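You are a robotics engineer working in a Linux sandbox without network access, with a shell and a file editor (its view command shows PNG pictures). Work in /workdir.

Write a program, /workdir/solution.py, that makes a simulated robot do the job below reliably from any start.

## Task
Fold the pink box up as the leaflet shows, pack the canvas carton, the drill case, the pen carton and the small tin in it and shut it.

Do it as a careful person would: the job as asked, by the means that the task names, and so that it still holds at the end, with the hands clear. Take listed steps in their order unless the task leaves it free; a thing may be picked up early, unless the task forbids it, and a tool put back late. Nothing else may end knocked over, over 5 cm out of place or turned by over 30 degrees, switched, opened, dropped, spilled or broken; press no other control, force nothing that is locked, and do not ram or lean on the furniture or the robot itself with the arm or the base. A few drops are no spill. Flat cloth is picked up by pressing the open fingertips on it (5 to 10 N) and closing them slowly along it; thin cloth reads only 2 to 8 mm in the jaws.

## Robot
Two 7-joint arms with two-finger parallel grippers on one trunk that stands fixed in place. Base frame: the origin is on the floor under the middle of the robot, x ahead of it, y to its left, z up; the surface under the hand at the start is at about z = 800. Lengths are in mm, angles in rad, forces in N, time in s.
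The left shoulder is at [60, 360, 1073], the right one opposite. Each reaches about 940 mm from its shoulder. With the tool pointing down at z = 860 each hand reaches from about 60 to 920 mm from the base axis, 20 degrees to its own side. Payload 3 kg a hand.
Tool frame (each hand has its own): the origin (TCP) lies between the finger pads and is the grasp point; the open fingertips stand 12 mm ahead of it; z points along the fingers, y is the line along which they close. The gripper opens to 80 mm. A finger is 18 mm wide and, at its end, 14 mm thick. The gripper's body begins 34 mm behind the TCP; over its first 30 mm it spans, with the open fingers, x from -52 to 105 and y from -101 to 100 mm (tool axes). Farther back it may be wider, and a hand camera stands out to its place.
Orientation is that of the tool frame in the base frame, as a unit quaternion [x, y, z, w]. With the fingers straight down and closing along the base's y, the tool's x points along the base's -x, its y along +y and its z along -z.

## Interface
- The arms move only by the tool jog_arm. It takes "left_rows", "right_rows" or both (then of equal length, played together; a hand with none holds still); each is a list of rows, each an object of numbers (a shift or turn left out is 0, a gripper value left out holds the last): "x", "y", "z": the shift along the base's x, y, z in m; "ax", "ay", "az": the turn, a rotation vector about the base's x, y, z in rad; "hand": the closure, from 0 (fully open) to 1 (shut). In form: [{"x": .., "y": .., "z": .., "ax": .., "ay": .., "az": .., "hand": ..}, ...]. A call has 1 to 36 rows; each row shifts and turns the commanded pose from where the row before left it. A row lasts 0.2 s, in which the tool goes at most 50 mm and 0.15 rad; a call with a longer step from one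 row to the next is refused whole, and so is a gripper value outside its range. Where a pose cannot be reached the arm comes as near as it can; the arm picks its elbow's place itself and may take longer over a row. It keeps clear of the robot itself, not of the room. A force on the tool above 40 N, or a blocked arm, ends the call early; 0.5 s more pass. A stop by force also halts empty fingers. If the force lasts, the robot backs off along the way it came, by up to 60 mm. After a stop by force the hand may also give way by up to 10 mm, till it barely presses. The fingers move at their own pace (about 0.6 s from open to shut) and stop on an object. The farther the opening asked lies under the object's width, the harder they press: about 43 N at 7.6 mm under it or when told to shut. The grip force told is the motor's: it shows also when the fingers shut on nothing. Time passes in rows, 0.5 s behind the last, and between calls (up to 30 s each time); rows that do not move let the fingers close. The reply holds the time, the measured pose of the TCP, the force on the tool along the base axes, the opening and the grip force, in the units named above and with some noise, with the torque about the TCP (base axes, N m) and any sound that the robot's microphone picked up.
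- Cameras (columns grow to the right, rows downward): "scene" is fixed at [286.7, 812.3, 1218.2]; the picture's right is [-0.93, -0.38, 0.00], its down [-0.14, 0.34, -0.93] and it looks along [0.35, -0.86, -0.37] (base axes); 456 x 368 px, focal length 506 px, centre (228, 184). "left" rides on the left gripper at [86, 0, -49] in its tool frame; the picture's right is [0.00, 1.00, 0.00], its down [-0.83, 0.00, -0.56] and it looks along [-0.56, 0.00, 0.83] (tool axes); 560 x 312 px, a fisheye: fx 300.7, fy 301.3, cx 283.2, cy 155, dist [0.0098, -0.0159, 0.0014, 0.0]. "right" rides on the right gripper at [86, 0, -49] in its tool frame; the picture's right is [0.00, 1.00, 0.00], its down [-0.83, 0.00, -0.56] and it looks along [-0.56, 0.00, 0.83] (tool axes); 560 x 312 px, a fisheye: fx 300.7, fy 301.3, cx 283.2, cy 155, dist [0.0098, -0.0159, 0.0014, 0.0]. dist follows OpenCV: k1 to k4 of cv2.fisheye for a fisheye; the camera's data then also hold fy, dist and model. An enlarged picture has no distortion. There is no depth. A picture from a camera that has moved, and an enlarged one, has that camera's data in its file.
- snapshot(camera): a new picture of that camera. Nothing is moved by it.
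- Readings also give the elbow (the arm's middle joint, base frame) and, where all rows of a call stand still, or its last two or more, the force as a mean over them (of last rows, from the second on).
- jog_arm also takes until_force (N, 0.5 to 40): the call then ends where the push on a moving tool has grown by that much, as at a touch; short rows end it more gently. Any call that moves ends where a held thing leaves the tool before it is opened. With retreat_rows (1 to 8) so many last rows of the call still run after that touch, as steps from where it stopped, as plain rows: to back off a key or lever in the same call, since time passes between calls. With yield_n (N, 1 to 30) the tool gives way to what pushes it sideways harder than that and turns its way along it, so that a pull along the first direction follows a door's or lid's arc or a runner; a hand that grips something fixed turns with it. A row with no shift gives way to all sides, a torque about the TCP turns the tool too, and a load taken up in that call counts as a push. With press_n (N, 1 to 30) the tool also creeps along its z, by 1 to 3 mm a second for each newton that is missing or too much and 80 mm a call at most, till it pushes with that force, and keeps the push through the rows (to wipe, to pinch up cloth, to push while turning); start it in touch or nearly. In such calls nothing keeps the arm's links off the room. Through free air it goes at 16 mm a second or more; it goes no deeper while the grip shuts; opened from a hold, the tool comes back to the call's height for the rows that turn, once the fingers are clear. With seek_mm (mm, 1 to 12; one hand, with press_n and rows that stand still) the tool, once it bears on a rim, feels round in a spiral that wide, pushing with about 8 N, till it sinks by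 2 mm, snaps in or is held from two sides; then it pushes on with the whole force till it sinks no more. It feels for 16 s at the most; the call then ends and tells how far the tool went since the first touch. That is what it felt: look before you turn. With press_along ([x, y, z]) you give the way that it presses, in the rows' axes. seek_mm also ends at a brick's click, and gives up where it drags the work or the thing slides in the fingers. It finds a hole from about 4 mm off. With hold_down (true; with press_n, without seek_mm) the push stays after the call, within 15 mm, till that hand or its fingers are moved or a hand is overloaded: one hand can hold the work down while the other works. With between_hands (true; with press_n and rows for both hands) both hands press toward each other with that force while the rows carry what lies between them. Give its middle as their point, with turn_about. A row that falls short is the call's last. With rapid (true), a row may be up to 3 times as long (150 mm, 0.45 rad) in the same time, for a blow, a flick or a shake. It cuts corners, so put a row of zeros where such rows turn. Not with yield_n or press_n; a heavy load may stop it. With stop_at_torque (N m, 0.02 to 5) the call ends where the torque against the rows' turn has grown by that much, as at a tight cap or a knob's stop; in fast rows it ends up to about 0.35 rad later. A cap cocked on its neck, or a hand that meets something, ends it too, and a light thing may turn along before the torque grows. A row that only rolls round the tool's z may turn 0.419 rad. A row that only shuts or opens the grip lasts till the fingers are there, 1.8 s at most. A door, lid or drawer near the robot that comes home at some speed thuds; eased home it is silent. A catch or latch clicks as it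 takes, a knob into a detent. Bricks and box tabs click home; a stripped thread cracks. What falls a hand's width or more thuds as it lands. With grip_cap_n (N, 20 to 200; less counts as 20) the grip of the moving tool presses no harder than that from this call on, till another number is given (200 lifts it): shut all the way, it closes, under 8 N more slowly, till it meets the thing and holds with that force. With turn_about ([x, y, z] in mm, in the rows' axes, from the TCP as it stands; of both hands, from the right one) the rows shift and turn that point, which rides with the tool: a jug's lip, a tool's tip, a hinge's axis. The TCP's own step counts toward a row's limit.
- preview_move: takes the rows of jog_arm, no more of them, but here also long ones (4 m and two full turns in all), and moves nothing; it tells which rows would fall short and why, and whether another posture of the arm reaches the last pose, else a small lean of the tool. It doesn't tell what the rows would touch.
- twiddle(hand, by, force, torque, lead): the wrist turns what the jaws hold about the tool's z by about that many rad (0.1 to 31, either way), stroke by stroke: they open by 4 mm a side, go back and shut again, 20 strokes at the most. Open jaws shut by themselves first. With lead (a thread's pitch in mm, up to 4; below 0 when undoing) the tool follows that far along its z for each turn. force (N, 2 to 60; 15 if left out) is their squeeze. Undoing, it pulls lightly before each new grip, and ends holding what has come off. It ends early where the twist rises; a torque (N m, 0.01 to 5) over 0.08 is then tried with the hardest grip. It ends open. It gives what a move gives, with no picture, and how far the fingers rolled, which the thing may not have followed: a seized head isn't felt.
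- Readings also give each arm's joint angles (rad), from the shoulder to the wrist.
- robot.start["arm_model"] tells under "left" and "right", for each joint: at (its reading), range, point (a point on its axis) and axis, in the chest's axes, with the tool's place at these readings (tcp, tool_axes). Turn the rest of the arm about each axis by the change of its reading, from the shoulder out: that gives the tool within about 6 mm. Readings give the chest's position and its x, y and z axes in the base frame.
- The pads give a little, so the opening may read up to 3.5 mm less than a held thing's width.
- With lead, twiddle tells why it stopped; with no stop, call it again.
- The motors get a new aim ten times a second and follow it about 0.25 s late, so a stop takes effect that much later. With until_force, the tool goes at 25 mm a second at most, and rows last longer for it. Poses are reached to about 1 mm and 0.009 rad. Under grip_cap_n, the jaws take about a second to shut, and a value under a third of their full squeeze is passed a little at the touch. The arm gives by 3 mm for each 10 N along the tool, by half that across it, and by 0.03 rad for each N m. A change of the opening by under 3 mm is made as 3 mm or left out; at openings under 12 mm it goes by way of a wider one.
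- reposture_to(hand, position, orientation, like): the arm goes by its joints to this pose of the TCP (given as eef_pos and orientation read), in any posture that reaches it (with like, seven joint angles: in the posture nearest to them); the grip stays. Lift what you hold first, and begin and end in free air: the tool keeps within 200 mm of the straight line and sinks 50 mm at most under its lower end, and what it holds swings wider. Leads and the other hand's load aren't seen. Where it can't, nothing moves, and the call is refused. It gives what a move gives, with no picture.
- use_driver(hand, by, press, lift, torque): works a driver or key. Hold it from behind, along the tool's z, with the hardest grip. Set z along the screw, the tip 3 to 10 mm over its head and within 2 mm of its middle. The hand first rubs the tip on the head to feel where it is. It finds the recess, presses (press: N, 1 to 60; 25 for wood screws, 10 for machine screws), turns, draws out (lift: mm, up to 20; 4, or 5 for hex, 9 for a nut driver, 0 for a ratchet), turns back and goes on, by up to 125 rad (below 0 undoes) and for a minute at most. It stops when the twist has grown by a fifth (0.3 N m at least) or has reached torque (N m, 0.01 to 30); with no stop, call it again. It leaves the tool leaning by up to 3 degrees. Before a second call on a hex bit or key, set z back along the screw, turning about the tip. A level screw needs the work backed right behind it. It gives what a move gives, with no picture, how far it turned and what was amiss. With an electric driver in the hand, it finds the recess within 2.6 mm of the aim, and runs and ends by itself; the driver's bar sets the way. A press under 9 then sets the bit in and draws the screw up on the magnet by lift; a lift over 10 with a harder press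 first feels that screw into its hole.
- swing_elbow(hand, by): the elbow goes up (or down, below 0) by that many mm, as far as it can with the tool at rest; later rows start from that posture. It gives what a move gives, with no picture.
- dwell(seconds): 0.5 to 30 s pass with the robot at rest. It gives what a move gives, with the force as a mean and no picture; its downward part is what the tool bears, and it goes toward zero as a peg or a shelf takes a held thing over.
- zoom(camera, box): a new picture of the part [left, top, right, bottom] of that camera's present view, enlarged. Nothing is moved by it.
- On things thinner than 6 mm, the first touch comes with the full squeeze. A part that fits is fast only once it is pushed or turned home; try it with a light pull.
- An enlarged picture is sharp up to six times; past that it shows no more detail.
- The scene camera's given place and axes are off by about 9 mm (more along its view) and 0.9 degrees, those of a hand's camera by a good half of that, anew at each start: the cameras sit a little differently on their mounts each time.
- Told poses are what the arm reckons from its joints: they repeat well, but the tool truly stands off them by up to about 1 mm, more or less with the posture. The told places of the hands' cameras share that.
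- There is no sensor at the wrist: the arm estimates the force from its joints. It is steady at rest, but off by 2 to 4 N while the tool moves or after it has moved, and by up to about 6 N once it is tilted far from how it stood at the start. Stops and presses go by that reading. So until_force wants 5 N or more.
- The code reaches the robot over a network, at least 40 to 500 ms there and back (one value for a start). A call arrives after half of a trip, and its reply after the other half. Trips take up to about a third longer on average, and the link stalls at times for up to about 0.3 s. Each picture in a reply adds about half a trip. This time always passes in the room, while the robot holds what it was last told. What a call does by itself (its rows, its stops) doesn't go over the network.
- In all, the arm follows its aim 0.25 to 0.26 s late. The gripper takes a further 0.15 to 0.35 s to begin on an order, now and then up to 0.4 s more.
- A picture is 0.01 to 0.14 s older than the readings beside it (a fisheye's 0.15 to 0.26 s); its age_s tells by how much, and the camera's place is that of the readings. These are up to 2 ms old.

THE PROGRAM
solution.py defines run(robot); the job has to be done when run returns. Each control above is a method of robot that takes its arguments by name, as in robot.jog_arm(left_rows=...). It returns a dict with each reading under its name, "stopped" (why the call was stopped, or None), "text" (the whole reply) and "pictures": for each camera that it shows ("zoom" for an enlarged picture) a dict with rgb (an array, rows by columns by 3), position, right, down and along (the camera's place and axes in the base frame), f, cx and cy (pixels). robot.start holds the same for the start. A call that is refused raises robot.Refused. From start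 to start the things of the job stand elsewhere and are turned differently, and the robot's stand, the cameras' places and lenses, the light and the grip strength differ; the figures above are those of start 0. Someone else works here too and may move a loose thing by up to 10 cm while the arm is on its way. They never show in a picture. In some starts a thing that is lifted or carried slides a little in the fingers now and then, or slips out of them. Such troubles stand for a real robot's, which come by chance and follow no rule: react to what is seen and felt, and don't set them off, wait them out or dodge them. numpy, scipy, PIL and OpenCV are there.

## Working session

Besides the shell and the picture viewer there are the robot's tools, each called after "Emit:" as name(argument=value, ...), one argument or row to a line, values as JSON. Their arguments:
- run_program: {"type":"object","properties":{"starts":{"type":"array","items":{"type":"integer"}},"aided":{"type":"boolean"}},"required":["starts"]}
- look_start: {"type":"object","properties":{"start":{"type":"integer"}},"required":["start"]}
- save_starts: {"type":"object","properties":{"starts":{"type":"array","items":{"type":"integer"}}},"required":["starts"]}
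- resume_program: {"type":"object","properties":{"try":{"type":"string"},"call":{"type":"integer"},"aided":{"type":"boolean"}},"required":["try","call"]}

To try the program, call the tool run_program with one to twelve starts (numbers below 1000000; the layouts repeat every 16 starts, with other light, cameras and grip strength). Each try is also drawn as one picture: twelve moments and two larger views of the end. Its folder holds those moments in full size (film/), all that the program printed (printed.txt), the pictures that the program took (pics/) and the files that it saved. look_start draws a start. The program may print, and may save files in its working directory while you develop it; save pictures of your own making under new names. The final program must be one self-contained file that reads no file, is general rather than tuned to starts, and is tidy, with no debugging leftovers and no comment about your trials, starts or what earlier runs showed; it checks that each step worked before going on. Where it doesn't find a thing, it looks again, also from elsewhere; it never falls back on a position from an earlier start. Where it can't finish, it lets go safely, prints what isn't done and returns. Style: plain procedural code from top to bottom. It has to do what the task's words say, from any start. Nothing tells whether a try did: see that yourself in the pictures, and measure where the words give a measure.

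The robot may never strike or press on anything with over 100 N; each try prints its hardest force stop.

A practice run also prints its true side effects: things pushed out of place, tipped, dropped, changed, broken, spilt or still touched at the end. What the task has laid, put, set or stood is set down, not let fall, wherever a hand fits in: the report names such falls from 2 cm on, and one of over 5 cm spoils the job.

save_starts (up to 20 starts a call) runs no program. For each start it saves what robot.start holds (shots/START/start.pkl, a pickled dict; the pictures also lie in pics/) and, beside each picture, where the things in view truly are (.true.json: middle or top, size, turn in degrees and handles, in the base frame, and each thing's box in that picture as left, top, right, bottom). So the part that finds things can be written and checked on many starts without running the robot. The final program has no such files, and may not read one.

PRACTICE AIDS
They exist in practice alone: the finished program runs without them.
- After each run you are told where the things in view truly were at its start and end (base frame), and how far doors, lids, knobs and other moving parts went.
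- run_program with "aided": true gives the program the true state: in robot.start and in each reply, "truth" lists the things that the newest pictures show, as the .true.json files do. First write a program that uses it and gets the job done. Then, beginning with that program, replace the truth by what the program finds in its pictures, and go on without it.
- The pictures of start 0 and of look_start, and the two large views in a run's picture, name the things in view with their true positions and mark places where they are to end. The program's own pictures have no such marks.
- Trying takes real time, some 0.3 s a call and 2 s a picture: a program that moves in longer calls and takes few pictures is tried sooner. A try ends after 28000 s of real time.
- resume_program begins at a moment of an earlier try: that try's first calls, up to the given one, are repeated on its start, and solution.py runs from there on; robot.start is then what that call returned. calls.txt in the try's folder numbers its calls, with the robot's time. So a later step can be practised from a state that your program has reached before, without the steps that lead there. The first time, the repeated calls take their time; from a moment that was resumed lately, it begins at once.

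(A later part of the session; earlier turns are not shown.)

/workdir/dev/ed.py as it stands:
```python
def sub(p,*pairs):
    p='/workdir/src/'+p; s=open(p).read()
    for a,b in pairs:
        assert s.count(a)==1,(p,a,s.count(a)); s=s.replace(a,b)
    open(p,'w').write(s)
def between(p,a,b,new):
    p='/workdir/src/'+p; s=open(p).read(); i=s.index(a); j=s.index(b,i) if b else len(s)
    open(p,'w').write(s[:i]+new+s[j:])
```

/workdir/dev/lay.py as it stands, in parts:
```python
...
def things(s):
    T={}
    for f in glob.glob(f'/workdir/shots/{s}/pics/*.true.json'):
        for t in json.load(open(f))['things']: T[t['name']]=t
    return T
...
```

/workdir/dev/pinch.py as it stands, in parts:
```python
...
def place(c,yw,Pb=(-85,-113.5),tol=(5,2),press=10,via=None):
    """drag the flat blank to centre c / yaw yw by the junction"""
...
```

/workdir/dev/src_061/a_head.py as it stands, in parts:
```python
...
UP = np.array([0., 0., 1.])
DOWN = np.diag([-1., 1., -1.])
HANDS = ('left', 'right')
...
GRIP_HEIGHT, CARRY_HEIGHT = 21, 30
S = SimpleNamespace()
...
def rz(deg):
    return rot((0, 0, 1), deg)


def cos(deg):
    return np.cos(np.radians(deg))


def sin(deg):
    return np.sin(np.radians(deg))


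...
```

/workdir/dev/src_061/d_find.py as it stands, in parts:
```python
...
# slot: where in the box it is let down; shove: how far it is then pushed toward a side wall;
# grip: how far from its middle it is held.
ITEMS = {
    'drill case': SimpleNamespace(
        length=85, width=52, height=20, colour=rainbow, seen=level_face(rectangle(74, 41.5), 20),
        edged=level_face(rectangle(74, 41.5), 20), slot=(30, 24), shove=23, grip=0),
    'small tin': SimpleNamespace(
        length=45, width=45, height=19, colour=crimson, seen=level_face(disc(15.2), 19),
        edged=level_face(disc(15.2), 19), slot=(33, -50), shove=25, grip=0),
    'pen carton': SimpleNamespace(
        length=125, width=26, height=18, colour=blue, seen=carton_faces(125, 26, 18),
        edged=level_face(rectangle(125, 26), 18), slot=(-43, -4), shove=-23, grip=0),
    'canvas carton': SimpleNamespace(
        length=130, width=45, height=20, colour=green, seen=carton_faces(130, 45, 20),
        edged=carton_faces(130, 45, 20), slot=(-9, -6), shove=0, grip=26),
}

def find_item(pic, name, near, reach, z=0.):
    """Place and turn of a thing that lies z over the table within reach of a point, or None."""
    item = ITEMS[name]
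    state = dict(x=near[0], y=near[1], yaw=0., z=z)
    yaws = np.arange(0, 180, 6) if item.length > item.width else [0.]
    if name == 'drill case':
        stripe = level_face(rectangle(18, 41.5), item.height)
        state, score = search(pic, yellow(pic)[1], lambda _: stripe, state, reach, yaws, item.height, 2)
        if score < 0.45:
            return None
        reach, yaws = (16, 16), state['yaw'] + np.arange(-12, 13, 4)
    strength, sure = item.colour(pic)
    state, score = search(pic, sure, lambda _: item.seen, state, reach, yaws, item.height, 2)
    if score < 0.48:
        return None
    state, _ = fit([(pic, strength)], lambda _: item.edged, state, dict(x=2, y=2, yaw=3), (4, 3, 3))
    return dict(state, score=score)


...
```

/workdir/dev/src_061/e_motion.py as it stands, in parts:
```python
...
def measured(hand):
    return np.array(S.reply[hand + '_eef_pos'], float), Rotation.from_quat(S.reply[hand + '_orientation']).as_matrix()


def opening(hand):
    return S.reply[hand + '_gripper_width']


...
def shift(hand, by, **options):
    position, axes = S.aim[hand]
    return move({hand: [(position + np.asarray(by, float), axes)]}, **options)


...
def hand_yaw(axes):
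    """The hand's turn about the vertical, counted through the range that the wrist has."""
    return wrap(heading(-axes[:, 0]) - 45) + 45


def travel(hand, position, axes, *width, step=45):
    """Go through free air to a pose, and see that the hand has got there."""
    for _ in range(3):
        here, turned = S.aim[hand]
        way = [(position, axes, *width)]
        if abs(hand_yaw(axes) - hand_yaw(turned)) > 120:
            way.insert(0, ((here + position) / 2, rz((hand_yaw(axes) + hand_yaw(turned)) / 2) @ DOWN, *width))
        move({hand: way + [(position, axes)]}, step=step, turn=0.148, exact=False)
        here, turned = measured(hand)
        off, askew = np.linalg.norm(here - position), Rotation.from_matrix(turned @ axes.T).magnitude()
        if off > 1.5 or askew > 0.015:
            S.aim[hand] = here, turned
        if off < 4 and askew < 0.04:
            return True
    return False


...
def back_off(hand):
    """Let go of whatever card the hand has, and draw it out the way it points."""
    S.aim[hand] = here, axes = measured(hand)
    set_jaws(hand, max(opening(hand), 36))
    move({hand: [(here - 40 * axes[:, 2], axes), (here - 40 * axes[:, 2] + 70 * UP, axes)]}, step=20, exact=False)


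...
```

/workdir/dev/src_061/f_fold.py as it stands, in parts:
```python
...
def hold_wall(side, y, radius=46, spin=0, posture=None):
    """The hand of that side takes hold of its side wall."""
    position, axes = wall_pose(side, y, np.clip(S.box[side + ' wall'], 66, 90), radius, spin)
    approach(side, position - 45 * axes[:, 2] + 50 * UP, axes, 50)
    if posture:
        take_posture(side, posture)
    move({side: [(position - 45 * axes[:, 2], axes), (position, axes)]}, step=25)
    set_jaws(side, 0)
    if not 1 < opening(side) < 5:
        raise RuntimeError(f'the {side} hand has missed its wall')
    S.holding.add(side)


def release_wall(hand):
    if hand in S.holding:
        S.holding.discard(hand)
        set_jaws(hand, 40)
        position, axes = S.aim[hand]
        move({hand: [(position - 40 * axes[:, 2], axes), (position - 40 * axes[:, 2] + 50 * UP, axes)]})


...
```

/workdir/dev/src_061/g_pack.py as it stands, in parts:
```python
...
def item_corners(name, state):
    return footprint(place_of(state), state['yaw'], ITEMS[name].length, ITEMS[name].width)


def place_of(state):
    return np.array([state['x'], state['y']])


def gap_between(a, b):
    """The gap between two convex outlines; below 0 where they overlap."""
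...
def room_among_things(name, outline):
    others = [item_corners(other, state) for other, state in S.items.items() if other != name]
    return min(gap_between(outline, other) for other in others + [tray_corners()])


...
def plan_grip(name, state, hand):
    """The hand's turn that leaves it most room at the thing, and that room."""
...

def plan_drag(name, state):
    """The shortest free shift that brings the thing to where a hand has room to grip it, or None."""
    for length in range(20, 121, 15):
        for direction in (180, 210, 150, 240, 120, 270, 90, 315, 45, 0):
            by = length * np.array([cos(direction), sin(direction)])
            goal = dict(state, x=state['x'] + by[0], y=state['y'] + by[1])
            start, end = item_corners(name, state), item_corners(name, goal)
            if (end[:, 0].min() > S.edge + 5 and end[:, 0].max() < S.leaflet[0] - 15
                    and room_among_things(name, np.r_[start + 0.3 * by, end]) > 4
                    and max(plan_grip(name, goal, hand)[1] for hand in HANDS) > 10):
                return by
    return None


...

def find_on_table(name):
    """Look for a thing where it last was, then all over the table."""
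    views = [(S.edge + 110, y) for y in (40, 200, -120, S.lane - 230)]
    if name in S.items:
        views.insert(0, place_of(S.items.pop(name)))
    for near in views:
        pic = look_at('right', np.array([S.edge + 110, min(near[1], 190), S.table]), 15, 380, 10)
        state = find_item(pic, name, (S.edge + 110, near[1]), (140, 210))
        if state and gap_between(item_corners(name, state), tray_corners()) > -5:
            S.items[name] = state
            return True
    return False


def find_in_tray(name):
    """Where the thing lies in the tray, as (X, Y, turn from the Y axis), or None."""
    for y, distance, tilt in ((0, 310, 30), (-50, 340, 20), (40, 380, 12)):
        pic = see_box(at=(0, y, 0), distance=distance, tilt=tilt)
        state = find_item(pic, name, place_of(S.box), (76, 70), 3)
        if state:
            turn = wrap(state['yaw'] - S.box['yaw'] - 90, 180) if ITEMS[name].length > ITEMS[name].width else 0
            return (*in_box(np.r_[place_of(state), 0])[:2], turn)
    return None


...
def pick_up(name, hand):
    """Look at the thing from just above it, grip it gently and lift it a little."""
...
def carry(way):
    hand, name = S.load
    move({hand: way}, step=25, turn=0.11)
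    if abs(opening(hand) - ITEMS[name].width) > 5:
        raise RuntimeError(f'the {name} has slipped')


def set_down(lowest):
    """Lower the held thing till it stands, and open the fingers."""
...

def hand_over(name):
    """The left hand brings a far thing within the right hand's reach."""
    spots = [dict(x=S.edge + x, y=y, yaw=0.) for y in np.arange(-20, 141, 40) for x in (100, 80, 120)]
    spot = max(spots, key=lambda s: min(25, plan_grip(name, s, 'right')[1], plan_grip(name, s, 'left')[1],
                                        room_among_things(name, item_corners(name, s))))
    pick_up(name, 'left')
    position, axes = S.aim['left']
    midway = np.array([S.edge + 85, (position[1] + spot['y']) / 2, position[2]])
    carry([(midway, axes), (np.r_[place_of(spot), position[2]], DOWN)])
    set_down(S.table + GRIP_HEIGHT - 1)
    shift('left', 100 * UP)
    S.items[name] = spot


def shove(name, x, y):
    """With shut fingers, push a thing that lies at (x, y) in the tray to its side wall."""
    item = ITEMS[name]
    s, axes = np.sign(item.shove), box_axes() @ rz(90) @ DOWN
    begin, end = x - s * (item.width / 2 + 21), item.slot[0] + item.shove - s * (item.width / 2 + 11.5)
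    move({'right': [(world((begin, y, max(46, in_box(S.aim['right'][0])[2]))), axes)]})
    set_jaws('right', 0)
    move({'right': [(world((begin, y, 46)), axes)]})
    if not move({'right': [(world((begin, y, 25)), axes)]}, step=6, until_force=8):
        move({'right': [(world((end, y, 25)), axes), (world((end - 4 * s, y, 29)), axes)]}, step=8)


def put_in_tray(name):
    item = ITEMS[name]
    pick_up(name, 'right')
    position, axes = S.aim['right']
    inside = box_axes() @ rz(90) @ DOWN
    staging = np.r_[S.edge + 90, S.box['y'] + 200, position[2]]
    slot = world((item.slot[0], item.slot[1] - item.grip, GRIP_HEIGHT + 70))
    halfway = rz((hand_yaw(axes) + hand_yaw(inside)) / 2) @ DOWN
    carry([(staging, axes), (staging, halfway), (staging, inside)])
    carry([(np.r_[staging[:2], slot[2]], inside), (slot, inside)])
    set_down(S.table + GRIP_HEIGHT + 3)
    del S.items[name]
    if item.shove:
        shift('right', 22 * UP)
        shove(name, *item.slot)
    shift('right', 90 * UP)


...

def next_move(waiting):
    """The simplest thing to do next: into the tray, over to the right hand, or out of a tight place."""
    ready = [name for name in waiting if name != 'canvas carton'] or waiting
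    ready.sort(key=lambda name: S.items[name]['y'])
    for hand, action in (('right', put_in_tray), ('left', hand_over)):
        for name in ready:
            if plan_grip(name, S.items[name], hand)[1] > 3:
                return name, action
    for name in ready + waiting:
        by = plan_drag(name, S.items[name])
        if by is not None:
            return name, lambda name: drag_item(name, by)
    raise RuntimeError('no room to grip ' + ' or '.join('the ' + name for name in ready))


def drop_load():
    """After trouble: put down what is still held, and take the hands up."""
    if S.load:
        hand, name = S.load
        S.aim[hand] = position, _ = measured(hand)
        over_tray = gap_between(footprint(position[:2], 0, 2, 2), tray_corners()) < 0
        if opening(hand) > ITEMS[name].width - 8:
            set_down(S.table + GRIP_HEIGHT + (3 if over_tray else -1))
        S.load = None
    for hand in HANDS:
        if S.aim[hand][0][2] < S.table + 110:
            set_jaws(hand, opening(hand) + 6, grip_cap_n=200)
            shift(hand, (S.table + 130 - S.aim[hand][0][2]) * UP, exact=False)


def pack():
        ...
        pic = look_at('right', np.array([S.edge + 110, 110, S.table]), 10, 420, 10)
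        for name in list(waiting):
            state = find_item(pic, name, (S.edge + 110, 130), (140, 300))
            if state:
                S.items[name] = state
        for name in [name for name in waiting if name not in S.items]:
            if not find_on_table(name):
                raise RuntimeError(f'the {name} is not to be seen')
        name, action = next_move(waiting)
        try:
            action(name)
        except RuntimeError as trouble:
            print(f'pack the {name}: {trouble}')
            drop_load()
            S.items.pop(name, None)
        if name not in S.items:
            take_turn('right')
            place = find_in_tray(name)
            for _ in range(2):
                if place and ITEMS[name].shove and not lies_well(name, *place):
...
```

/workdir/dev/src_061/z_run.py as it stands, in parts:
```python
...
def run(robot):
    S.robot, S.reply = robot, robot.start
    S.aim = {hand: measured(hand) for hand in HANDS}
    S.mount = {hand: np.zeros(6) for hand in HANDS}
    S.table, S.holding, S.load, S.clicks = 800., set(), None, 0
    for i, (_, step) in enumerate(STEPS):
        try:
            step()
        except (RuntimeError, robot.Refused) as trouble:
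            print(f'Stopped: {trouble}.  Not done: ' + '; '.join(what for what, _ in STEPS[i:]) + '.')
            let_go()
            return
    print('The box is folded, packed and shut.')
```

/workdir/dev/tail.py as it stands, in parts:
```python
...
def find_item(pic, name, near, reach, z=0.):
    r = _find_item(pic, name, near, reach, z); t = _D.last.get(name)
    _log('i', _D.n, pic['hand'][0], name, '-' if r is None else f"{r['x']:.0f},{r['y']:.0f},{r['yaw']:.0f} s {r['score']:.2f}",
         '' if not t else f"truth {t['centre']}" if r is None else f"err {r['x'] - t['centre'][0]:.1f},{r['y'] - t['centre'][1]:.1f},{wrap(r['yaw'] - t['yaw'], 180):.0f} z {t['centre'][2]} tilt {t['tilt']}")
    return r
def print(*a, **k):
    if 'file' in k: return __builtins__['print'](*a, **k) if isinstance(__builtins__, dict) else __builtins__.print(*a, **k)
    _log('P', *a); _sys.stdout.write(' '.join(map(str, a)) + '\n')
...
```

```bash
cd /workdir
cat dev/evalitem.py; cat dev/ov.py; sed -n 1,110p src/c_vision.py
```

```text
"""scores of find_item at the true place (and best false score) over logged pictures"""
import sys,os; sys.path.insert(0,'/workdir/dev')
import ov
from ov import *
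from multiprocessing import Pool
def job(run):
    P=load(run); out=[]; log=open(glob.glob(f'/workdir/runs/{run}*/log.txt')[0]).read()
    used={(int(m[0]),m[1]) for m in re.findall(r'\ni (\d+) \w (\w+ \w+)',log)}
    for p in P:
        for name,item in ITEMS.items():
            if (p['n'],name) not in used or name not in p['truth']: continue
            pic=use(p); t=p['truth'][name]; c=np.array(t['centre']); z=3. if c[2]-item.height/2>802 else 0.
            px=project(pic,c)[0]
            if not(40<px[0]<520 and 20<px[1]<290): continue
            st=dict(x=c[0],y=c[1],yaw=0.,z=z); yaws=t['yaw']+np.arange(-3,4,3) if item.length>item.width else [0.]
            sure=item.colour(pic)[1]
            s=search(pic,sure,lambda _:item.seen,st,(8,8),yaws,item.height,2)[1]
            hide=dict(pic); m=silhouette(pic,lambda _:carton_faces(item.length+10,item.width+10,item.height),dict(st,yaw=t['yaw']))
            f=search(pic,sure*(1-m),lambda _:item.seen,st,(140,200),np.arange(0,180,12) if item.length>item.width else [0.],item.height,2)[1]
            out.append((name,run,p['n'],round(float(s),2),round(float(f),2),z))
    return out
if __name__=='__main__':
    runs=[os.path.basename(d) for g in sys.argv[1:] for d in sorted(glob.glob(f'/workdir/runs/{g}*'))]
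    R=sum(Pool(4).map(job,runs),[])
    for name in ITEMS:
        r=[x for x in R if x[0]==name]; print(name,len(r),'low',[(x[1][:3]+x[1][9:],x[2],x[3]) for x in sorted(r,key=lambda x:x[3])[:8]],'median',np.median([x[3] for x in r]),'false',[(x[1][:3]+x[1][9:],x[2],x[4]) for x in sorted(r,key=lambda x:-x[4])[:3]])
"""ov.py run n1 n2 ... : overlays of the fitted box on the pictures taken at those calls -> v/a.png"""
import sys,glob,pickle,re
src=''.join(open(f).read() for f in sorted(glob.glob('/workdir/src/*.py'))); exec(src)
def load(run): return pickle.load(open(glob.glob(f'/workdir/runs/{run}*/pics.pkl')[0],'rb'))
def use(p):
    S.mount={h:m.copy() for h,m in p['mount'].items()}; S.table=p['table']; p['pic']['clear']=p['pic']['clear'].astype(np.float32); return p['pic']
def draw(pic,shape=None,st=None,k=2,im=None,col=(0,255,0)):
    if im is None: im=cv2.resize(pic['rgb'],None,fx=k,fy=k,interpolation=cv2.INTER_CUBIC)
    if st:
        for pts,_,_ in placed_faces(shape,st,pic['position']):
            cv2.polylines(im,[np.round(((project(pic,pts)+.5)*k-.5)*8).astype(np.int32)],True,col,1,cv2.LINE_AA,3)
    return im
def mont(ims,cols,out='/workdir/v/a.png'):
    ims=list(ims)+[np.zeros_like(ims[0])]*(-len(ims)%cols)
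    cv2.imwrite(out,np.vstack([np.hstack(ims[i:i+cols]) for i in range(0,len(ims),cols)])[:,:,::-1])
if __name__=='__main__':
    P=load(sys.argv[1]); ns=list(map(int,sys.argv[2:])); ims=[]
    for p in P:
        if p['n'] in ns or not ns:
            pic=use(p); k=1.5 if len(ns)<=4 and ns else 1
            im=draw(pic,box_faces,p.get('result'),k); cv2.putText(im,str(p['n']),(5,20),0,.6,(255,255,0),2); ims.append(im)
    mont(ims,2 if len(ims)<=4 else 3)

# ---------------------------------------------------------------- cameras

def camera_pose(pic, mount=None):
    """The camera's place and axes, put right by what is known of its mount."""
    mount = S.mount[pic['hand']] if mount is None else mount
    axes = np.c_[pic['right'], pic['down'], pic['along']]
    return pic['position'] + axes @ mount[:3], axes @ Rotation.from_rotvec(np.radians(mount[3:])).as_matrix()


def project(pic, points, mount=None):
    place, axes = camera_pose(pic, mount)
    x, y, z = ((np.atleast_2d(points) - place) @ axes).T
    r = np.maximum(np.hypot(x, y), 1e-9)
    t = np.minimum(np.arctan2(r, z), 1.6)
    k = pic['dist']
    scale = t * (1 + k[0] * t ** 2 + k[1] * t ** 4 + k[2] * t ** 6 + k[3] * t ** 8) / r
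    return np.c_[pic['cx'] + pic['f'] * x * scale, pic['cy'] + pic['fy'] * y * scale]


def sample(image, pixels):
    pixels = pixels.astype(np.float32)
    return cv2.remap(image, pixels[..., 0], pixels[..., 1], cv2.INTER_LINEAR, borderValue=0)


def fill(image, polygon, value=1):
    cv2.fillPoly(image, [np.round(np.clip(polygon, -4000, 4000) * 8).astype(np.int32)], value, shift=3)


def clear_of_hands(pic):
    """1 where neither hand hides the view."""
    hidden = np.zeros(pic['rgb'].shape[:2], np.uint8)
    for hand in HANDS:
        tcp, axes = measured(hand)
        gap = S.reply[hand + '_gripper_width'] / 2
        parts = [[(x, s * (gap + y), z) for x in (-12, 14) for z, thick in ((17, 17), (-16, 24), (-45, 40))
                  for y in (-2, thick)] for s in (1, -1)]
        if hand != pic['hand']:
            parts.append([(x, y, z) for x in (-35, 35) for y in (-104, 104) for z in (-32, -130)])
            parts.append([(x, y, z) for x in (-55, 110) for y in (-45, 45) for z in (-32, -220)])
        for part in parts:
            points = tcp + np.array(part) @ axes.T
            if np.min((points - pic['position']) @ pic['along']) > 5:
                fill(hidden, cv2.convexHull(project(pic, points).astype(np.float32))[:, 0])
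    return 1 - cv2.dilate(hidden, np.ones((9, 9), np.uint8)).astype(np.float32)


def top_view(pic, image, centre, half, height, pitch):
    """The image as it falls on a level plane; rows run along x and columns along y."""
    xs = centre[0] + np.arange(-half[0], half[0] + 1e-6, pitch)
    ys = centre[1] + np.arange(-half[1], half[1] + 1e-6, pitch)
    x, y = np.meshgrid(xs, ys, indexing='ij')
    pixels = project(pic, np.c_[x.ravel(), y.ravel(), np.full(x.size, height)])
    return sample(image, pixels.reshape(x.shape + (2,))), xs, ys


# ---------------------------------------------------------------- colours

def channels(pic):
    return np.moveaxis(cv2.GaussianBlur(pic['rgb'].astype(np.float32), (0, 0), 0.7), 2, 0)


def ramp(value, low, high):
    return np.clip((value - low) / (high - low), 0, 1)


def closed(sure):
    """Print and specks on a coloured face count as that colour."""
    sure = cv2.morphologyEx(sure, cv2.MORPH_CLOSE, np.ones((5, 5), np.uint8))
    return np.maximum(sure, binary_fill_holes(sure > 0.5) & (sure <= 0.5))


def pink(pic):
    """Like each colour below: how strong it is at each pixel, and how sure it is to be there (0 to 1)."""
    r, g, b = channels(pic)
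    strength = (r - g) + 0.7 * (b - g)
    return strength, ramp(strength, 14, 30) * ramp(strength / (r + 10), 0.10, 0.18) * ramp(b / (r + 1), 0.45, 0.58)


def green(pic):
    r, g, b = channels(pic)
    strength = g - np.maximum(r, b)
    return strength, closed(ramp(strength / (g + 15), 0.04, 0.14))


def blue(pic):
    r, g, b = channels(pic)
    glare = ramp(b, 190, 225) * ramp(b - r, -6, 0)
    return b - 0.8 * r, closed(np.maximum(ramp((b - np.maximum(r, 0.9 * g)) / (b + 15), 0.12, 0.22), glare))


def yellow(pic):
    r, g, b = channels(pic)
    strength = np.minimum(r, g) - b
    return strength, ramp(strength / (r + 30), 0.25, 0.4)


def rainbow(pic):
    rgb = channels(pic)
    strength = 100 * (rgb.max(0) - rgb.min(0)) / (rgb.max(0) + 20)
    return strength, closed(ramp(strength, 28, 42))


def crimson(pic):
    r, g, b = channels(pic)
    strength = 100 * (r - g) / (r + 25)
    return strength, closed(ramp(strength, 38, 50) * ramp((b - g) / (np.abs(r - g) + 1), 0.0, 0.1))


# ---------------------------------------------------------------- fitting a shape to pictures
```

```bash
cd /workdir && time python dev/evalitem.py 055 059 061 050 && python dev/ov.py 061_start26 337 369 295 315
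```

```text
drill case 116 low [('0557', 278, 0.58), ('0557', 300, 0.61), ('05914', 280, 0.65), ('0550', 263, 0.76), ('0504', 16, 0.81), ('0509', 282, 0.82), ('06126', 315, 0.83), ('06120', 16, 0.84)] median 0.89 false [('06120', 334, 0.76), ('0509', 16, 0.76), ('0504', 327, 0.74)]
small tin 109 low [('05912', 280, 0.57), ('05912', 302, 0.58), ('06120', 281, 0.62), ('0504', 274, 0.64), ('06126', 16, 0.68), ('05912', 319, 0.69), ('0598', 293, 0.7), ('05913', 334, 0.71)] median 0.8 false [('0509', 16, 0.39), ('05911', 303, 0.37), ('06125', 16, 0.35)]
pen carton 123 low [('06126', 337, 0.52), ('0552', 305, 0.69), ('05914', 351, 0.71), ('0552', 325, 0.72), ('0504', 316, 0.74), ('0556', 340, 0.78), ('06121', 306, 0.79), ('0501', 317, 0.79)] median 0.92 false [('0509', 16, 0.27), ('06121', 288, 0.26), ('0509', 304, 0.26)]
canvas carton 208 low [('0552', 387, 0.55), ('06118', 391, 0.58), ('06125', 402, 0.59), ('0557', 365, 0.6), ('05911', 359, 0.61), ('06126', 369, 0.62), ('0504', 16, 0.63), ('0509', 304, 0.63)] median 0.91 false [('0552', 360, 0.18), ('06118', 364, 0.18), ('0557', 278, 0.17)]
real	0m7.878s
user	0m13.061s
sys	0m1.808s
```

View /workdir/v/a.png

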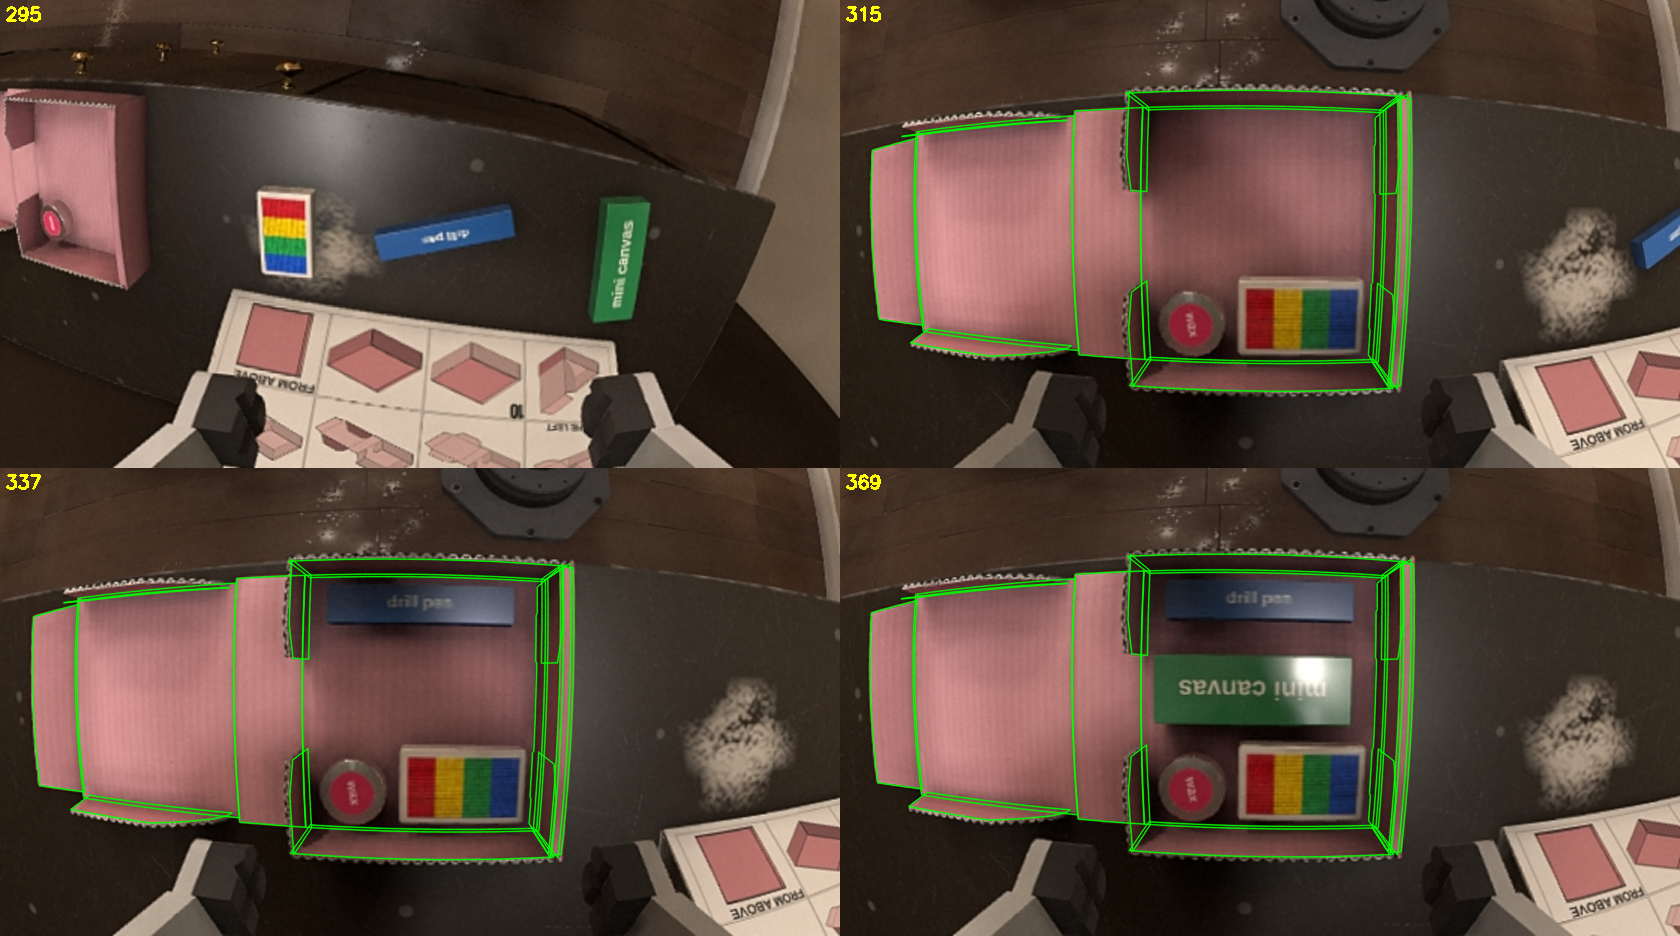

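```bash
cd /workdir && cat > /tmp/a.py <<'E'
import glob,re,numpy as np
nom={'drill case':(53,24),'small tin':(58,-50),'pen carton':(-66,-4),'canvas carton':(-9,-6)}
D={n:[] for n in nom}
for f in sorted(glob.glob('/workdir/runs/0[56]*_start*/log.txt')):
    box=None
    for l in open(f):
        if l[0]=='@': m=re.match(r'@ (\d+) \w box (\S+),(\S+),(\S+)',l); box=list(map(float,m.groups()))
        m=re.match(r'i (\d+) \w (\w+ \w+) (-?\d+),(-?\d+),(-?\d+)',l)
        if m and box and int(m.group(1))==box[0]:
            a=np.radians(box[3]); d=np.array([float(m.group(3))-box[1],float(m.group(4))-box[2]])
            p=np.array([[np.cos(a),np.sin(a)],[-np.sin(a),np.cos(a)]])@d-nom[m.group(2)]
            D[m.group(2)].append((round(p[0]),round(p[1]),round((float(m.group(5))-box[3])%180-90) if 'tin' not in m.group(2) else 0,f.split('/')[-2]))
for n,d in D.items():
    print(n,len(d),[x for x in d if max(abs(x[0]),abs(x[1]))>3 or abs(x[2])>2])
E
python /tmp/a.py; grep -hE "^P pack|^P drag" runs/0[56]*/log.txt | cut -c1-110 | sort | uniq -c; grep -H "left the tool" runs/0[56]*/log.txt | grep carry | sed -E 's/ J \[[^]]*\]//' | cut -c1-170
```

```text
drill case 21 [(2, -4, 0, '061_start21')]
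small tin 21 []
pen carton 21 []
canvas carton 20 []
      5 P drag the blank: stopped in row 3 (right hand): the force on the tool passed its limit at 40 N (the readings 
      1 P drag the blank: stopped in row 4 (right hand): the force on the tool passed its limit at 40 N (the readings 
      1 P drag the blank: stopped in row 4 (right hand): the force on the tool passed its limit at 48 N (the readings 
      1 P pack the canvas carton: stopped in row 12 (left hand): the held thing left the tool; the commanded pose is n
      1 P pack the drill case: stopped in row 4 (right hand): the held thing left the tool; the commanded pose is now 
      1 P pack the drill case: the fingers have missed the drill case
      1 P pack the pen carton: stopped in row 4 (left hand): the force on the tool passed its limit at 40 N (the readi
      1 P pack the small tin: stopped in row 16 (right hand): the held thing left the tool; the commanded pose is now 
runs/050_start9/log.txt:! 399 carry<hand_over  l [-15.4 367.3  51.7] F [-0.2  1.4 -0.9] w 33.4 stopped in row 12 (left hand): the held thing left the tool; the commanded 
runs/055_start3/log.txt:! 314 carry<put_in_tray  r [ -6.7 160.3  91.3] F [ 2.2 -0.3 -2. ] w 33.6 stopped in row 4 (right hand): the held thing left the tool; the commande
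runs/059_start12/log.txt:! 309 carry<put_in_tray  r [-20.1 198.6  50.4] F [ 1.5 -0.2 -0.6] w 22.6 stopped in row 16 (right hand): the held thing left the tool; the comman
```

```bash
cd /workdir && ls runs/055_start3 | head -30; grep -n -B2 -A22 "^! 314" runs/055_start3/log.txt | sed -E 's/ J \[[^]]*\]//' | cut -c1-150 | grep -v travel; grep -n "call 31[3-6]\|^31[3-6]" runs/055_start3/calls.txt | cut -c1-200
```

```text
calls.txt
film
film.png
log.txt
pics
pics.pkl
printed.txt
solution.py
state0.pkl
state1.pkl
state10.pkl
state100.pkl
state2.pkl
state3.pkl
state4.pkl
state5.pkl
state6.pkl
state7.pkl
state8.pkl
state9.pkl
330-# 312 pick_up<put_in_tray  r [ -9.6 250.7  51.2] F [ 3.4 -2.3 -3.2] w 51.5
331-# 313 carry<put_in_tray  r [-17.1 200.6  50.7] F [ 1.6  1.3 -2.1] w 51.5
332:! 314 carry<put_in_tray  r [ -6.7 160.3  91.3] F [ 2.2 -0.3 -2. ] w 33.6 stopped in row 4 (right hand): the held thing left the tool; the commande
333-P pack the drill case: stopped in row 4 (right hand): the held thing left the tool; the commanded pose is now the measured one
334-# 315 drop_load<pack  r [ -6.7 160.4  91.5] F [ 2.2 -0.8 -0.7] w 39.6
335-# 316 drop_load<pack  r [ -7.1 160.7 129.7] F [ 3.8 -1.2 -1.4] w 39.6
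337-@ 318 r box 584.6,-266.8,-0.3 cov 0.96 err 0.6,0.2,-0.3
338-i 318 r drill case - truth [561.0, -61.0, 810.0]
340-i 320 r drill case 561,-61,67 s 0.90 err -0.1,-0.3,-0 z 810.0 tilt 0
341-i 320 r canvas carton 632,244,95 s 0.81 err 1.0,-0.3,0 z 810.0 tilt 0
343-i 322 r drill case 561,-60,67 s 0.92 err 0.0,1.4,-0 z 810.0 tilt 0
344-# 323 pick_up<put_in_tray  r [-24.6 208.2  45.2] F [ 1.9 -1.3  0. ] w 69.7
345-# 324 pick_up<put_in_tray  r [-24.7 208.4  21.4] F [ 2.6 -1.3 -1. ] w 69.7
346-# 325 pick_up<put_in_tray  r [-24.8 208.2  20.9] F [ 2.5 -1.1 -1.1] w 51.5
347-# 326 pick_up<put_in_tray  r [-24.9 208.3  51. ] F [ 1.7 -0.5 -2. ] w 51.5
348-# 327 carry<put_in_tray  r [-17.2 201.2  50.9] F [ 2.3 -0.7 -1. ] w 51.5
349-# 328 carry<put_in_tray  r [29.8 25.5 91. ] F [ 2.7 -1.5  0.7] w 51.5
350-# 329 set_down<put_in_tray  r [30.1 25.5 50.7] F [ 1.4 -1.2 -0.1] w 51.5
351-# 330 set_down<put_in_tray  r [29.6 24.8 24.1] F [ 1.7 -1.7 -0.5] w 51.5
352-# 331 set_down<put_in_tray  r [29.7 25.1 24.2] F [ 2.  -1.5  0.1] w 57.5
353-# 332 put_in_tray<pack  r [30.2 25.7 45.5] F [ 2.3 -1.3 -1.2] w 57.5
354-# 333 shove<put_in_tray  r [-17.2  25.3  45.8] F [ 2.8 -1.5 -2.9] w 57.5
313:313 560.0 s jog_arm
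314:314 561.6 s jog_arm
315:315 562.7 s jog_arm
316:316 563.8 s jog_arm
```

```bash
cd /workdir && cat > /tmp/e.py <<'E'
import sys; sys.path.insert(0,'/workdir/dev')
from ed import *
sub('d_find.py',('def find_item(pic, name, near, reach, z=0.):','def find_item(pic, name, near, reach, z=0., least=0.48):'),
('    if score < 0.48:','    if score < least:'),
('# grip: how far from its middle it is held.','# grip: how far from its middle it is held; least: the poorest match that counts in the shade of the tray.'),
('shove=23, grip=0)','shove=23, grip=0, least=0.48)'),('shove=25, grip=0)','shove=25, grip=0, least=0.46)'),
('shove=-23, grip=0)','shove=-23, grip=0, least=0.35)'),('shove=0, grip=26)','shove=0, grip=26, least=0.3)'))
sub('g_pack.py',('(76, 70), 3)','(76, 70), 3, ITEMS[name].least)'))
sub('e_motion.py',('''    S.aim[hand] = here, axes = measured(hand)
    set_jaws''','''    S.holding.discard(hand)
    S.aim[hand] = here, axes = measured(hand)
    set_jaws'''))
sub('f_fold.py',('''    if not 1 < opening(side) < 5:
''','''    if not 1 < opening(side) < 5:
        back_off(side)
'''))
sub('z_run.py',('        except (RuntimeError, robot.Refused) as trouble:\n            print(f\'Stopped','        except Exception as trouble:\n            print(f\'Stopped'))
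E
python /tmp/e.py; sed -i 's/def find_item(pic, name, near, reach, z=0.):/def find_item(pic, name, near, reach, z=0., least=0.48):/; s/_find_item(pic, name, near, reach, z);/_find_item(pic, name, near, reach, z, least);/' dev/tail.py; cat dev/lay.py; cat > /tmp/a.py <<'E'
import sys; sys.path.insert(0,'/workdir/dev')
from ov import *
from lay import things
import itertools
np.set_printoptions(precision=0,suppress=True,linewidth=200)
for s in range(16):
    T=things(s)
    if 'leaflet' not in T or any(n not in T for n in ITEMS): print(s,'missing',[n for n in list(ITEMS)+['leaflet'] if n not in T]); continue
    L=T['leaflet']['centre']; e=L[0]-315
    st={n:dict(x=T[n]['centre'][0],y=T[n]['centre'][1],yaw=T[n]['yaw']) for n in ITEMS}
    C={n:item_corners(n,st[n]) for n in ITEMS}; A=np.vstack(list(C.values()))
    print(s,round(e),round(L[1]),'gap',round(min(gap_between(C[a],C[b]) for a,b in itertools.combinations(ITEMS,2))),'x',round(A[:,0].min()-e),round(A[:,0].max()-e),'y',round(A[:,1].min()),round(A[:,1].max()),[(round(st[n]['x']-e),round(st[n]['y'])) for n in ITEMS])
E
python /tmp/a.py
```

```text
import json,glob,numpy as np,pickle
def things(s):
    T={}
    for f in glob.glob(f'/workdir/shots/{s}/pics/*.true.json'):
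        for t in json.load(open(f))['things']: T[t['name']]=t
    return T
if __name__=='__main__':
  for s in range(16):
    T=things(s); o=f'{s:2d}'
    for n in ('pink box','leaflet','canvas carton','drill case','pen carton','small tin'):
        t=T.get(n); o+= f" | {t['centre'][0]:.0f},{t['centre'][1]:.0f},{(t['yaw']%360-180) if n=='pink box' else t['yaw']:.0f}" if t else ' | -'
    print(o)
  print(things(0)['leaflet'])
  for n,t in things(13).items():
    if 'handles' in t: print(n,t['handles'],t['shut_open'])
0 528 136 gap 31 x 26 185 y -48 366 [(59, -2), (149, 40), (66, 303), (119, 173)]
1 479 140 gap 24 x 24 204 y -79 277 [(156, -43), (61, 157), (56, 45), (173, 211)]
2 460 206 gap 21 x 44 191 y -13 335 [(130, 70), (107, 177), (63, 51), (123, 284)]
3 464 135 gap 22 x 18 195 y -61 311 [(150, -17), (130, 124), (48, 146), (167, 244)]
4 579 90 gap 43 x 45 183 y -107 236 [(155, 14), (71, -81), (63, 65), (141, 170)]
5 479 145 gap 43 x 8 167 y -120 327 [(122, 8), (85, 127), (31, -56), (113, 259)]
6 479 147 gap 31 x 15 180 y -126 317 [(112, -86), (128, 16), (32, 146), (144, 249)]
7 485 185 gap 39 x 17 198 y -26 300 [(53, 24), (166, 6), (67, 236), (146, 155)]
8 516 106 gap 34 x 43 183 y -92 308 [(129, -43), (135, 65), (60, 110), (115, 258)]
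9 529 140 gap 41 x 32 195 y -99 402 [(78, 35), (120, -76), (142, 164), (146, 334)]
10 461 133 gap 32 x 16 188 y -94 341 [(143, -19), (47, -63), (117, 126), (117, 303)]
11 473 117 gap 40 x 31 197 y -144 317 [(128, -94), (144, 119), (134, 36), (72, 248)]
12 missing ['leaflet']
13 missing ['leaflet']
14 479 136 gap 39 x 27 193 y -113 315 [(63, 27), (66, 156), (178, -50), (150, 250)]
15 479 140 gap 49 x 32 185 y -134 324 [(116, -97), (102, 63), (61, 200), (155, 257)]
```

```bash
cd /workdir && cat > dev/mc.py <<'E'
"""packing planner on random arrangements, with perfect execution and an occasional moved thing"""
import sys; sys.path.insert(0,'/workdir/dev')
import ov
from ov import *
from multiprocessing import Pool
import itertools,collections
def trial(seed):
    r=np.random.default_rng(seed); e=r.uniform(470,585); ly=r.uniform(85,210); lx=e+r.uniform(205,228)
    while True:
        it={}
        for n in r.permutation(list(ITEMS)):
            for _ in range(200):
                st=dict(x=e+r.uniform(25,185),y=ly+r.uniform(-225,200),yaw=r.uniform(0,180)); c=item_corners(n,st)
                if c[:,0].min()>e+8 and c[:,0].max()<min(e+204,lx-8) and all(gap_between(c,item_corners(o,s))>20 for o,s in it.items()): it[n]=st; break
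        if len(it)==4: break
    S.edge,S.leaflet,S.items=e,(lx,ly-212),it
    near=min([item_corners(n,s)[:,1].min() for n,s in it.items()]+[S.leaflet[1]+20]); S.lane=min(-270,near-165)
    S.box=dict(x=e+100,y=S.lane,yaw=0.); waiting=list(ITEMS); acts=[]; start={n:(round(s['x']-e),round(s['y']),round(s['yaw'])) for n,s in it.items()}
    def put(n): del S.items[n]; waiting.remove(n); acts.append('p')
    def drag(n,by): S.items[n].update(x=S.items[n]['x']+by[0],y=S.items[n]['y']+by[1]); acts.append('d')
    ov.put_in_tray=put; ov.drag_item=drag
    def over(name):
        spots=[dict(x=S.edge+x,y=y,yaw=0.) for y in np.arange(-20,141,40) for x in (100,80,120)]
        q=lambda s:min(25,plan_grip(name,s,'right')[1],plan_grip(name,s,'left')[1],room_among_things(name,item_corners(name,s)))
        spot=max(spots,key=q); S.items[name]=spot; acts.append('h' if q(spot)>3 else 'H')
    ov.hand_over=over
    for _ in range(20):
        if not waiting: return 'ok',''.join(acts),round(S.lane),seed
        try: n,a=next_move(waiting)
        except RuntimeError as t: return 'stuck',''.join(acts),round(S.lane),seed,round(e),round(ly),str(t),start
        a(n)
    return 'loop',''.join(acts),round(S.lane),seed,round(e),round(ly),start
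if __name__=='__main__':
    R=Pool(4).map(trial,range(int(sys.argv[1])))
    print(collections.Counter(x[0] for x in R),'drags',np.bincount([x[1].count('d') for x in R]),'handovers',np.bincount([x[1].count('h') for x in R]),'bad handovers',sum('H' in x[1] for x in R),'lanes',np.percentile([x[2] for x in R],[0,5,25,50]))
    for x in [x for x in R if x[0]!='ok' or 'H' in x[1]][:8]: print(x)
E
time python dev/mc.py 400
```

```text
Counter({'ok': 390, 'loop': 9, 'stuck': 1}) drags [153 165  53  18   2   2   0   1   0   4   0   0   0   0   0   0   0   1
   1] handovers [ 29 147 187  36   1] bad handovers 35 lanes [-360.  -319.2 -277.  -270. ]
('ok', 'HHdpdHppp', -270, 7)
('loop', 'HpdpdHdHdHdHdHdHdHdH', -327, 17, 567, 105, {np.str_('canvas carton'): (87, 62, 110), np.str_('drill case'): (143, -113, 46), np.str_('small tin'): (97, 271, 147), np.str_('pen carton'): (152, 132, 126)})
('loop', 'HdpHdHdHdHdHdHdHdHdH', -270, 18, 516, 175, {np.str_('pen carton'): (115, 224, 104), np.str_('canvas carton'): (101, 2, 56), np.str_('small tin'): (143, 335, 160), np.str_('drill case'): (81, 96, 43)})
('ok', 'ppdHdpp', -270, 39)
('loop', 'HHHHHHHHHHHHHHHHHHHH', -270, 41, 580, 181, {np.str_('pen carton'): (81, 173, 108), np.str_('small tin'): (163, 100, 77), np.str_('drill case'): (120, 371, 167), np.str_('canvas carton'): (78, -5, 48)})
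('ok', 'hpHpdpdhp', -270, 55)
('ok', 'Hdpdpdpp', -323, 60)
('ok', 'hpHdpdpp', -270, 62)
real	0m28.889s
user	0m54.445s
sys	0m0.050s
```

```bash
cd /workdir && cat > /tmp/e.py <<'E'
import sys; sys.path.insert(0,'/workdir/dev')
from ed import *
between('g_pack.py','def plan_drag','def find_on_table','''def plan_hand_over(name):
    """A free spot where the left hand can lay the thing and the right one can take it, or None."""
    for wanted in (20, 12, 6):
        for yaw in (0., 45., -45., 90.):
            for y in (-20, 20, 60, 100, 140, -60, -100, -140):
                for x in (100, 80, 120, 55):
                    spot = dict(x=S.edge + x, y=y, yaw=yaw)
                    corners = item_corners(name, spot)
                    if (min(room_among_things(name, corners), corners[:, 0].min() - S.edge) > wanted
                            and all(plan_grip(name, spot, hand)[1] > wanted for hand in HANDS)):
                        return spot
    return None


def plan_drag(name, helps):
    """The shortest free shift of the thing to a place of which helps says yes, or None."""
    state = S.items[name]
    for length in range(20, 121, 15):
        for direction in (180, 210, 150, 240, 120, 270, 90, 315, 45, 0):
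            by = length * np.array([cos(direction), sin(direction)])
            goal = dict(state, x=state['x'] + by[0], y=state['y'] + by[1])
            start, end = item_corners(name, state), item_corners(name, goal)
            if (end[:, 0].min() > S.edge + 5 and end[:, 0].max() < S.leaflet[0] - 15
                    and room_among_things(name, np.r_[start + 0.3 * by, end]) > 4 and helps(goal)):
                return by
    return None


# ---------------------------------------------------------------- handling the things

''')
between('g_pack.py','def hand_over','def shove','''def hand_over(name, spot):
    """The left hand brings a far thing within the right hand's reach."""
    pick_up(name, 'left')
    position, axes = S.aim['left']
    midway = np.array([S.edge + 85, (position[1] + spot['y']) / 2, position[2]])
    carry([(midway, axes), (np.r_[place_of(spot), position[2]], rz(plan_grip(name, spot, 'left')[0]) @ DOWN)])
    set_down(S.table + GRIP_HEIGHT - 1)
    shift('left', 100 * UP)
    S.items[name] = spot


''')
between('g_pack.py','def next_move','def drop_load','''def next_move(waiting):
    """The simplest thing to do next: into the tray, over to the right hand, or out of a tight place."""
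    ready = [name for name in waiting if name != 'canvas carton'] or list(waiting)
    ready.sort(key=lambda name: S.items[name]['y'])
    for name in ready:
        if plan_grip(name, S.items[name], 'right')[1] > 3:
            return name, put_in_tray, ()
    spots = {name: plan_hand_over(name) for name in ready}
    for name in ready:
        if spots[name] and plan_grip(name, S.items[name], 'left')[1] > 3:
            return name, hand_over, (spots[name],)
    for name in ready:
        hands = HANDS if spots[name] else ['right']
        by = plan_drag(name, lambda goal: max(plan_grip(name, goal, hand)[1] for hand in hands) > 10)
        if by is not None:
            return name, drag_item, (by,)
    for name in sorted(waiting, key=lambda name: S.items[name]['y']):
        room = room_among_things(name, item_corners(name, S.items[name]))
        by = plan_drag(name, lambda goal: room_among_things(name, item_corners(name, goal)) > room + 15)
        if by is not None:
            return name, drag_item, (by,)
    raise RuntimeError('no room to grip ' + ' or '.join('the ' + name for name in ready))


''')
sub('g_pack.py',('name, action = next_move(waiting)','name, action, details = next_move(waiting)'),('            action(name)\n','            action(name, *details)\n'))
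E
python /tmp/e.py; python - <<'E'
s=open('/workdir/dev/mc.py').read()
a=s.index('    def over(name):'); b=s.index('    ov.hand_over=over')
s=s[:a]+"    def over(name,spot): S.items[name]=spot; acts.append('h' if spot['yaw']==0 else 'H')\n"+s[b:]
s=s.replace("n,a=next_move(waiting)","n,a,d=next_move(waiting)").replace("        a(n)\n","        a(n,*d)\n").replace("start={n:","start={str(n)[:5]:").replace("if x[0]!='ok' or 'H' in x[1]]","if x[0]!='ok']").replace('bad handovers','turned handovers')
open('/workdir/dev/mc.py','w').write(s)
E
time python dev/mc.py 800
```

```text
Counter({'ok': 798, 'stuck': 2}) drags [309 351 111  27   2] handovers [ 76 361 312  49   2] turned handovers 131 lanes [-360.   -323.05 -278.   -270.  ]
('stuck', 'php', -270, 624, 474, 95, 'no room to grip the pen carton', {'pen c': (169, 35, 93), 'canva': (54, 27, 81), 'small': (54, 283, 109), 'drill': (77, 203, 1)})
('stuck', 'phpdd', -270, 723, 500, 142, 'no room to grip the pen carton', {'small': (142, 260, 16), 'drill': (104, 140, 19), 'canva': (92, -30, 121), 'pen c': (165, -24, 111)})
real	0m27.307s
user	0m53.389s
sys	0m0.068s
```

```bash
cd /workdir && cat > /tmp/e.py <<'E'
import sys; sys.path.insert(0,'/workdir/dev')
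from ed import *
between('g_pack.py','def plan_hand_over','def plan_drag','''def plan_hand_over(name):
    """A free spot where the left hand can lay the thing and the right one can take it, or None."""
    def room_at(spot):
        corners = item_corners(name, spot)
        room = min(20, room_among_things(name, corners), corners[:, 0].min() - S.edge)
        for hand in HANDS:
            if room > 5:
                room = min(room, plan_grip(name, spot, hand)[1])
        return room

    turns = (0., 45., -45., 90.) if ITEMS[name].length > ITEMS[name].width else (0.,)
    spots = [dict(x=S.edge + x, y=y, yaw=yaw) for yaw in turns
             for y in (-20, 20, 60, 100, 140, -60, -100, -140) for x in (100, 80, 120, 55)]
    free = [spot for spot in spots if room_at(spot) > 5]
    return max(free, key=lambda spot: room_at(spot) - abs(spot['yaw']) / 4, default=None)


''')
sub('g_pack.py',('''    midway = np.array([S.edge + 85, (position[1] + spot['y']) / 2, position[2]])
    carry([(midway, axes), (np.r_[place_of(spot), position[2]], rz(plan_grip(name, spot, 'left')[0]) @ DOWN)])
''','''    midway = np.array([S.edge + 85, (position[1] + spot['y']) / 2, position[2]])
    turned = rz(plan_grip(name, spot, 'left')[0]) @ DOWN
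    carry([(midway, half_turned(axes, turned)), (np.r_[place_of(spot), position[2]], turned)])
'''),
('''    halfway = rz((hand_yaw(axes) + hand_yaw(inside)) / 2) @ DOWN
    carry([(staging, axes), (staging, halfway), (staging, inside)])
''','''    carry([(staging, axes), (staging, half_turned(axes, inside)), (staging, inside)])
'''))
sub('e_motion.py',('''def travel(hand''','''def half_turned(first, second):
    """The upright hand midway between two of its turns, on the side that the wrist can pass."""
    return rz((hand_yaw(first) + hand_yaw(second)) / 2) @ DOWN


def travel(hand'''),
("rz((hand_yaw(axes) + hand_yaw(turned)) / 2) @ DOWN, *width))","half_turned(turned, axes), *width))"))
E
python /tmp/e.py; time python dev/mc.py 600; python dev/build.py final; python -m pyflakes solution.py 2>&1 | head; awk 'length>120{print FILENAME": "FNR": "length}' solution.py; wc -l solution.py; grep -n "print(" solution.py
```

```text
Counter({'ok': 600}) drags [235 257  85  22   1] handovers [ 27 229 286  56   2] turned handovers 14 lanes [-360. -323. -278. -270.]
python3.13: No module named pyflakes
solution.py: 295: 121
solution.py: 952: 121
solution.py: 1083: 121
solution.py: 1460: 122
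1597 solution.py
597:        print(f'The {hand} arm keeps its posture: {trouble}')
625:            print(f'{what}: {trouble}')
778:            print(f'drag the blank: {trouble}')
1112:def footprint(centre, yaw, length, width):
1118:    return footprint(place_of(state), state['yaw'], ITEMS[name].length, ITEMS[name].width)
1142:    return footprint(place_of(S.box), S.box['yaw'], 186, 176)
1158:        room = min(room_among_things(name, footprint(tcp, yaw, 20, item.width + 50)),
1341:    corners = footprint(np.array([x, y]), 90 + turn, item.length, item.width)
1375:        over_tray = gap_between(footprint(position[:2], 0, 2, 2), tray_corners()) < 0
1402:            print(f'pack the {name}: {trouble}')
1582:            print(f'The {hand} hand could not be taken clear: {trouble}')
1594:            print(f'Stopped: {trouble}.  Not done: ' + '; '.join(what for what, _ in STEPS[i:]) + '.')
1597:    print('The box is folded, packed and shut.')
real	2m37.715s
user	5m9.902s
sys	0m0.108s
```

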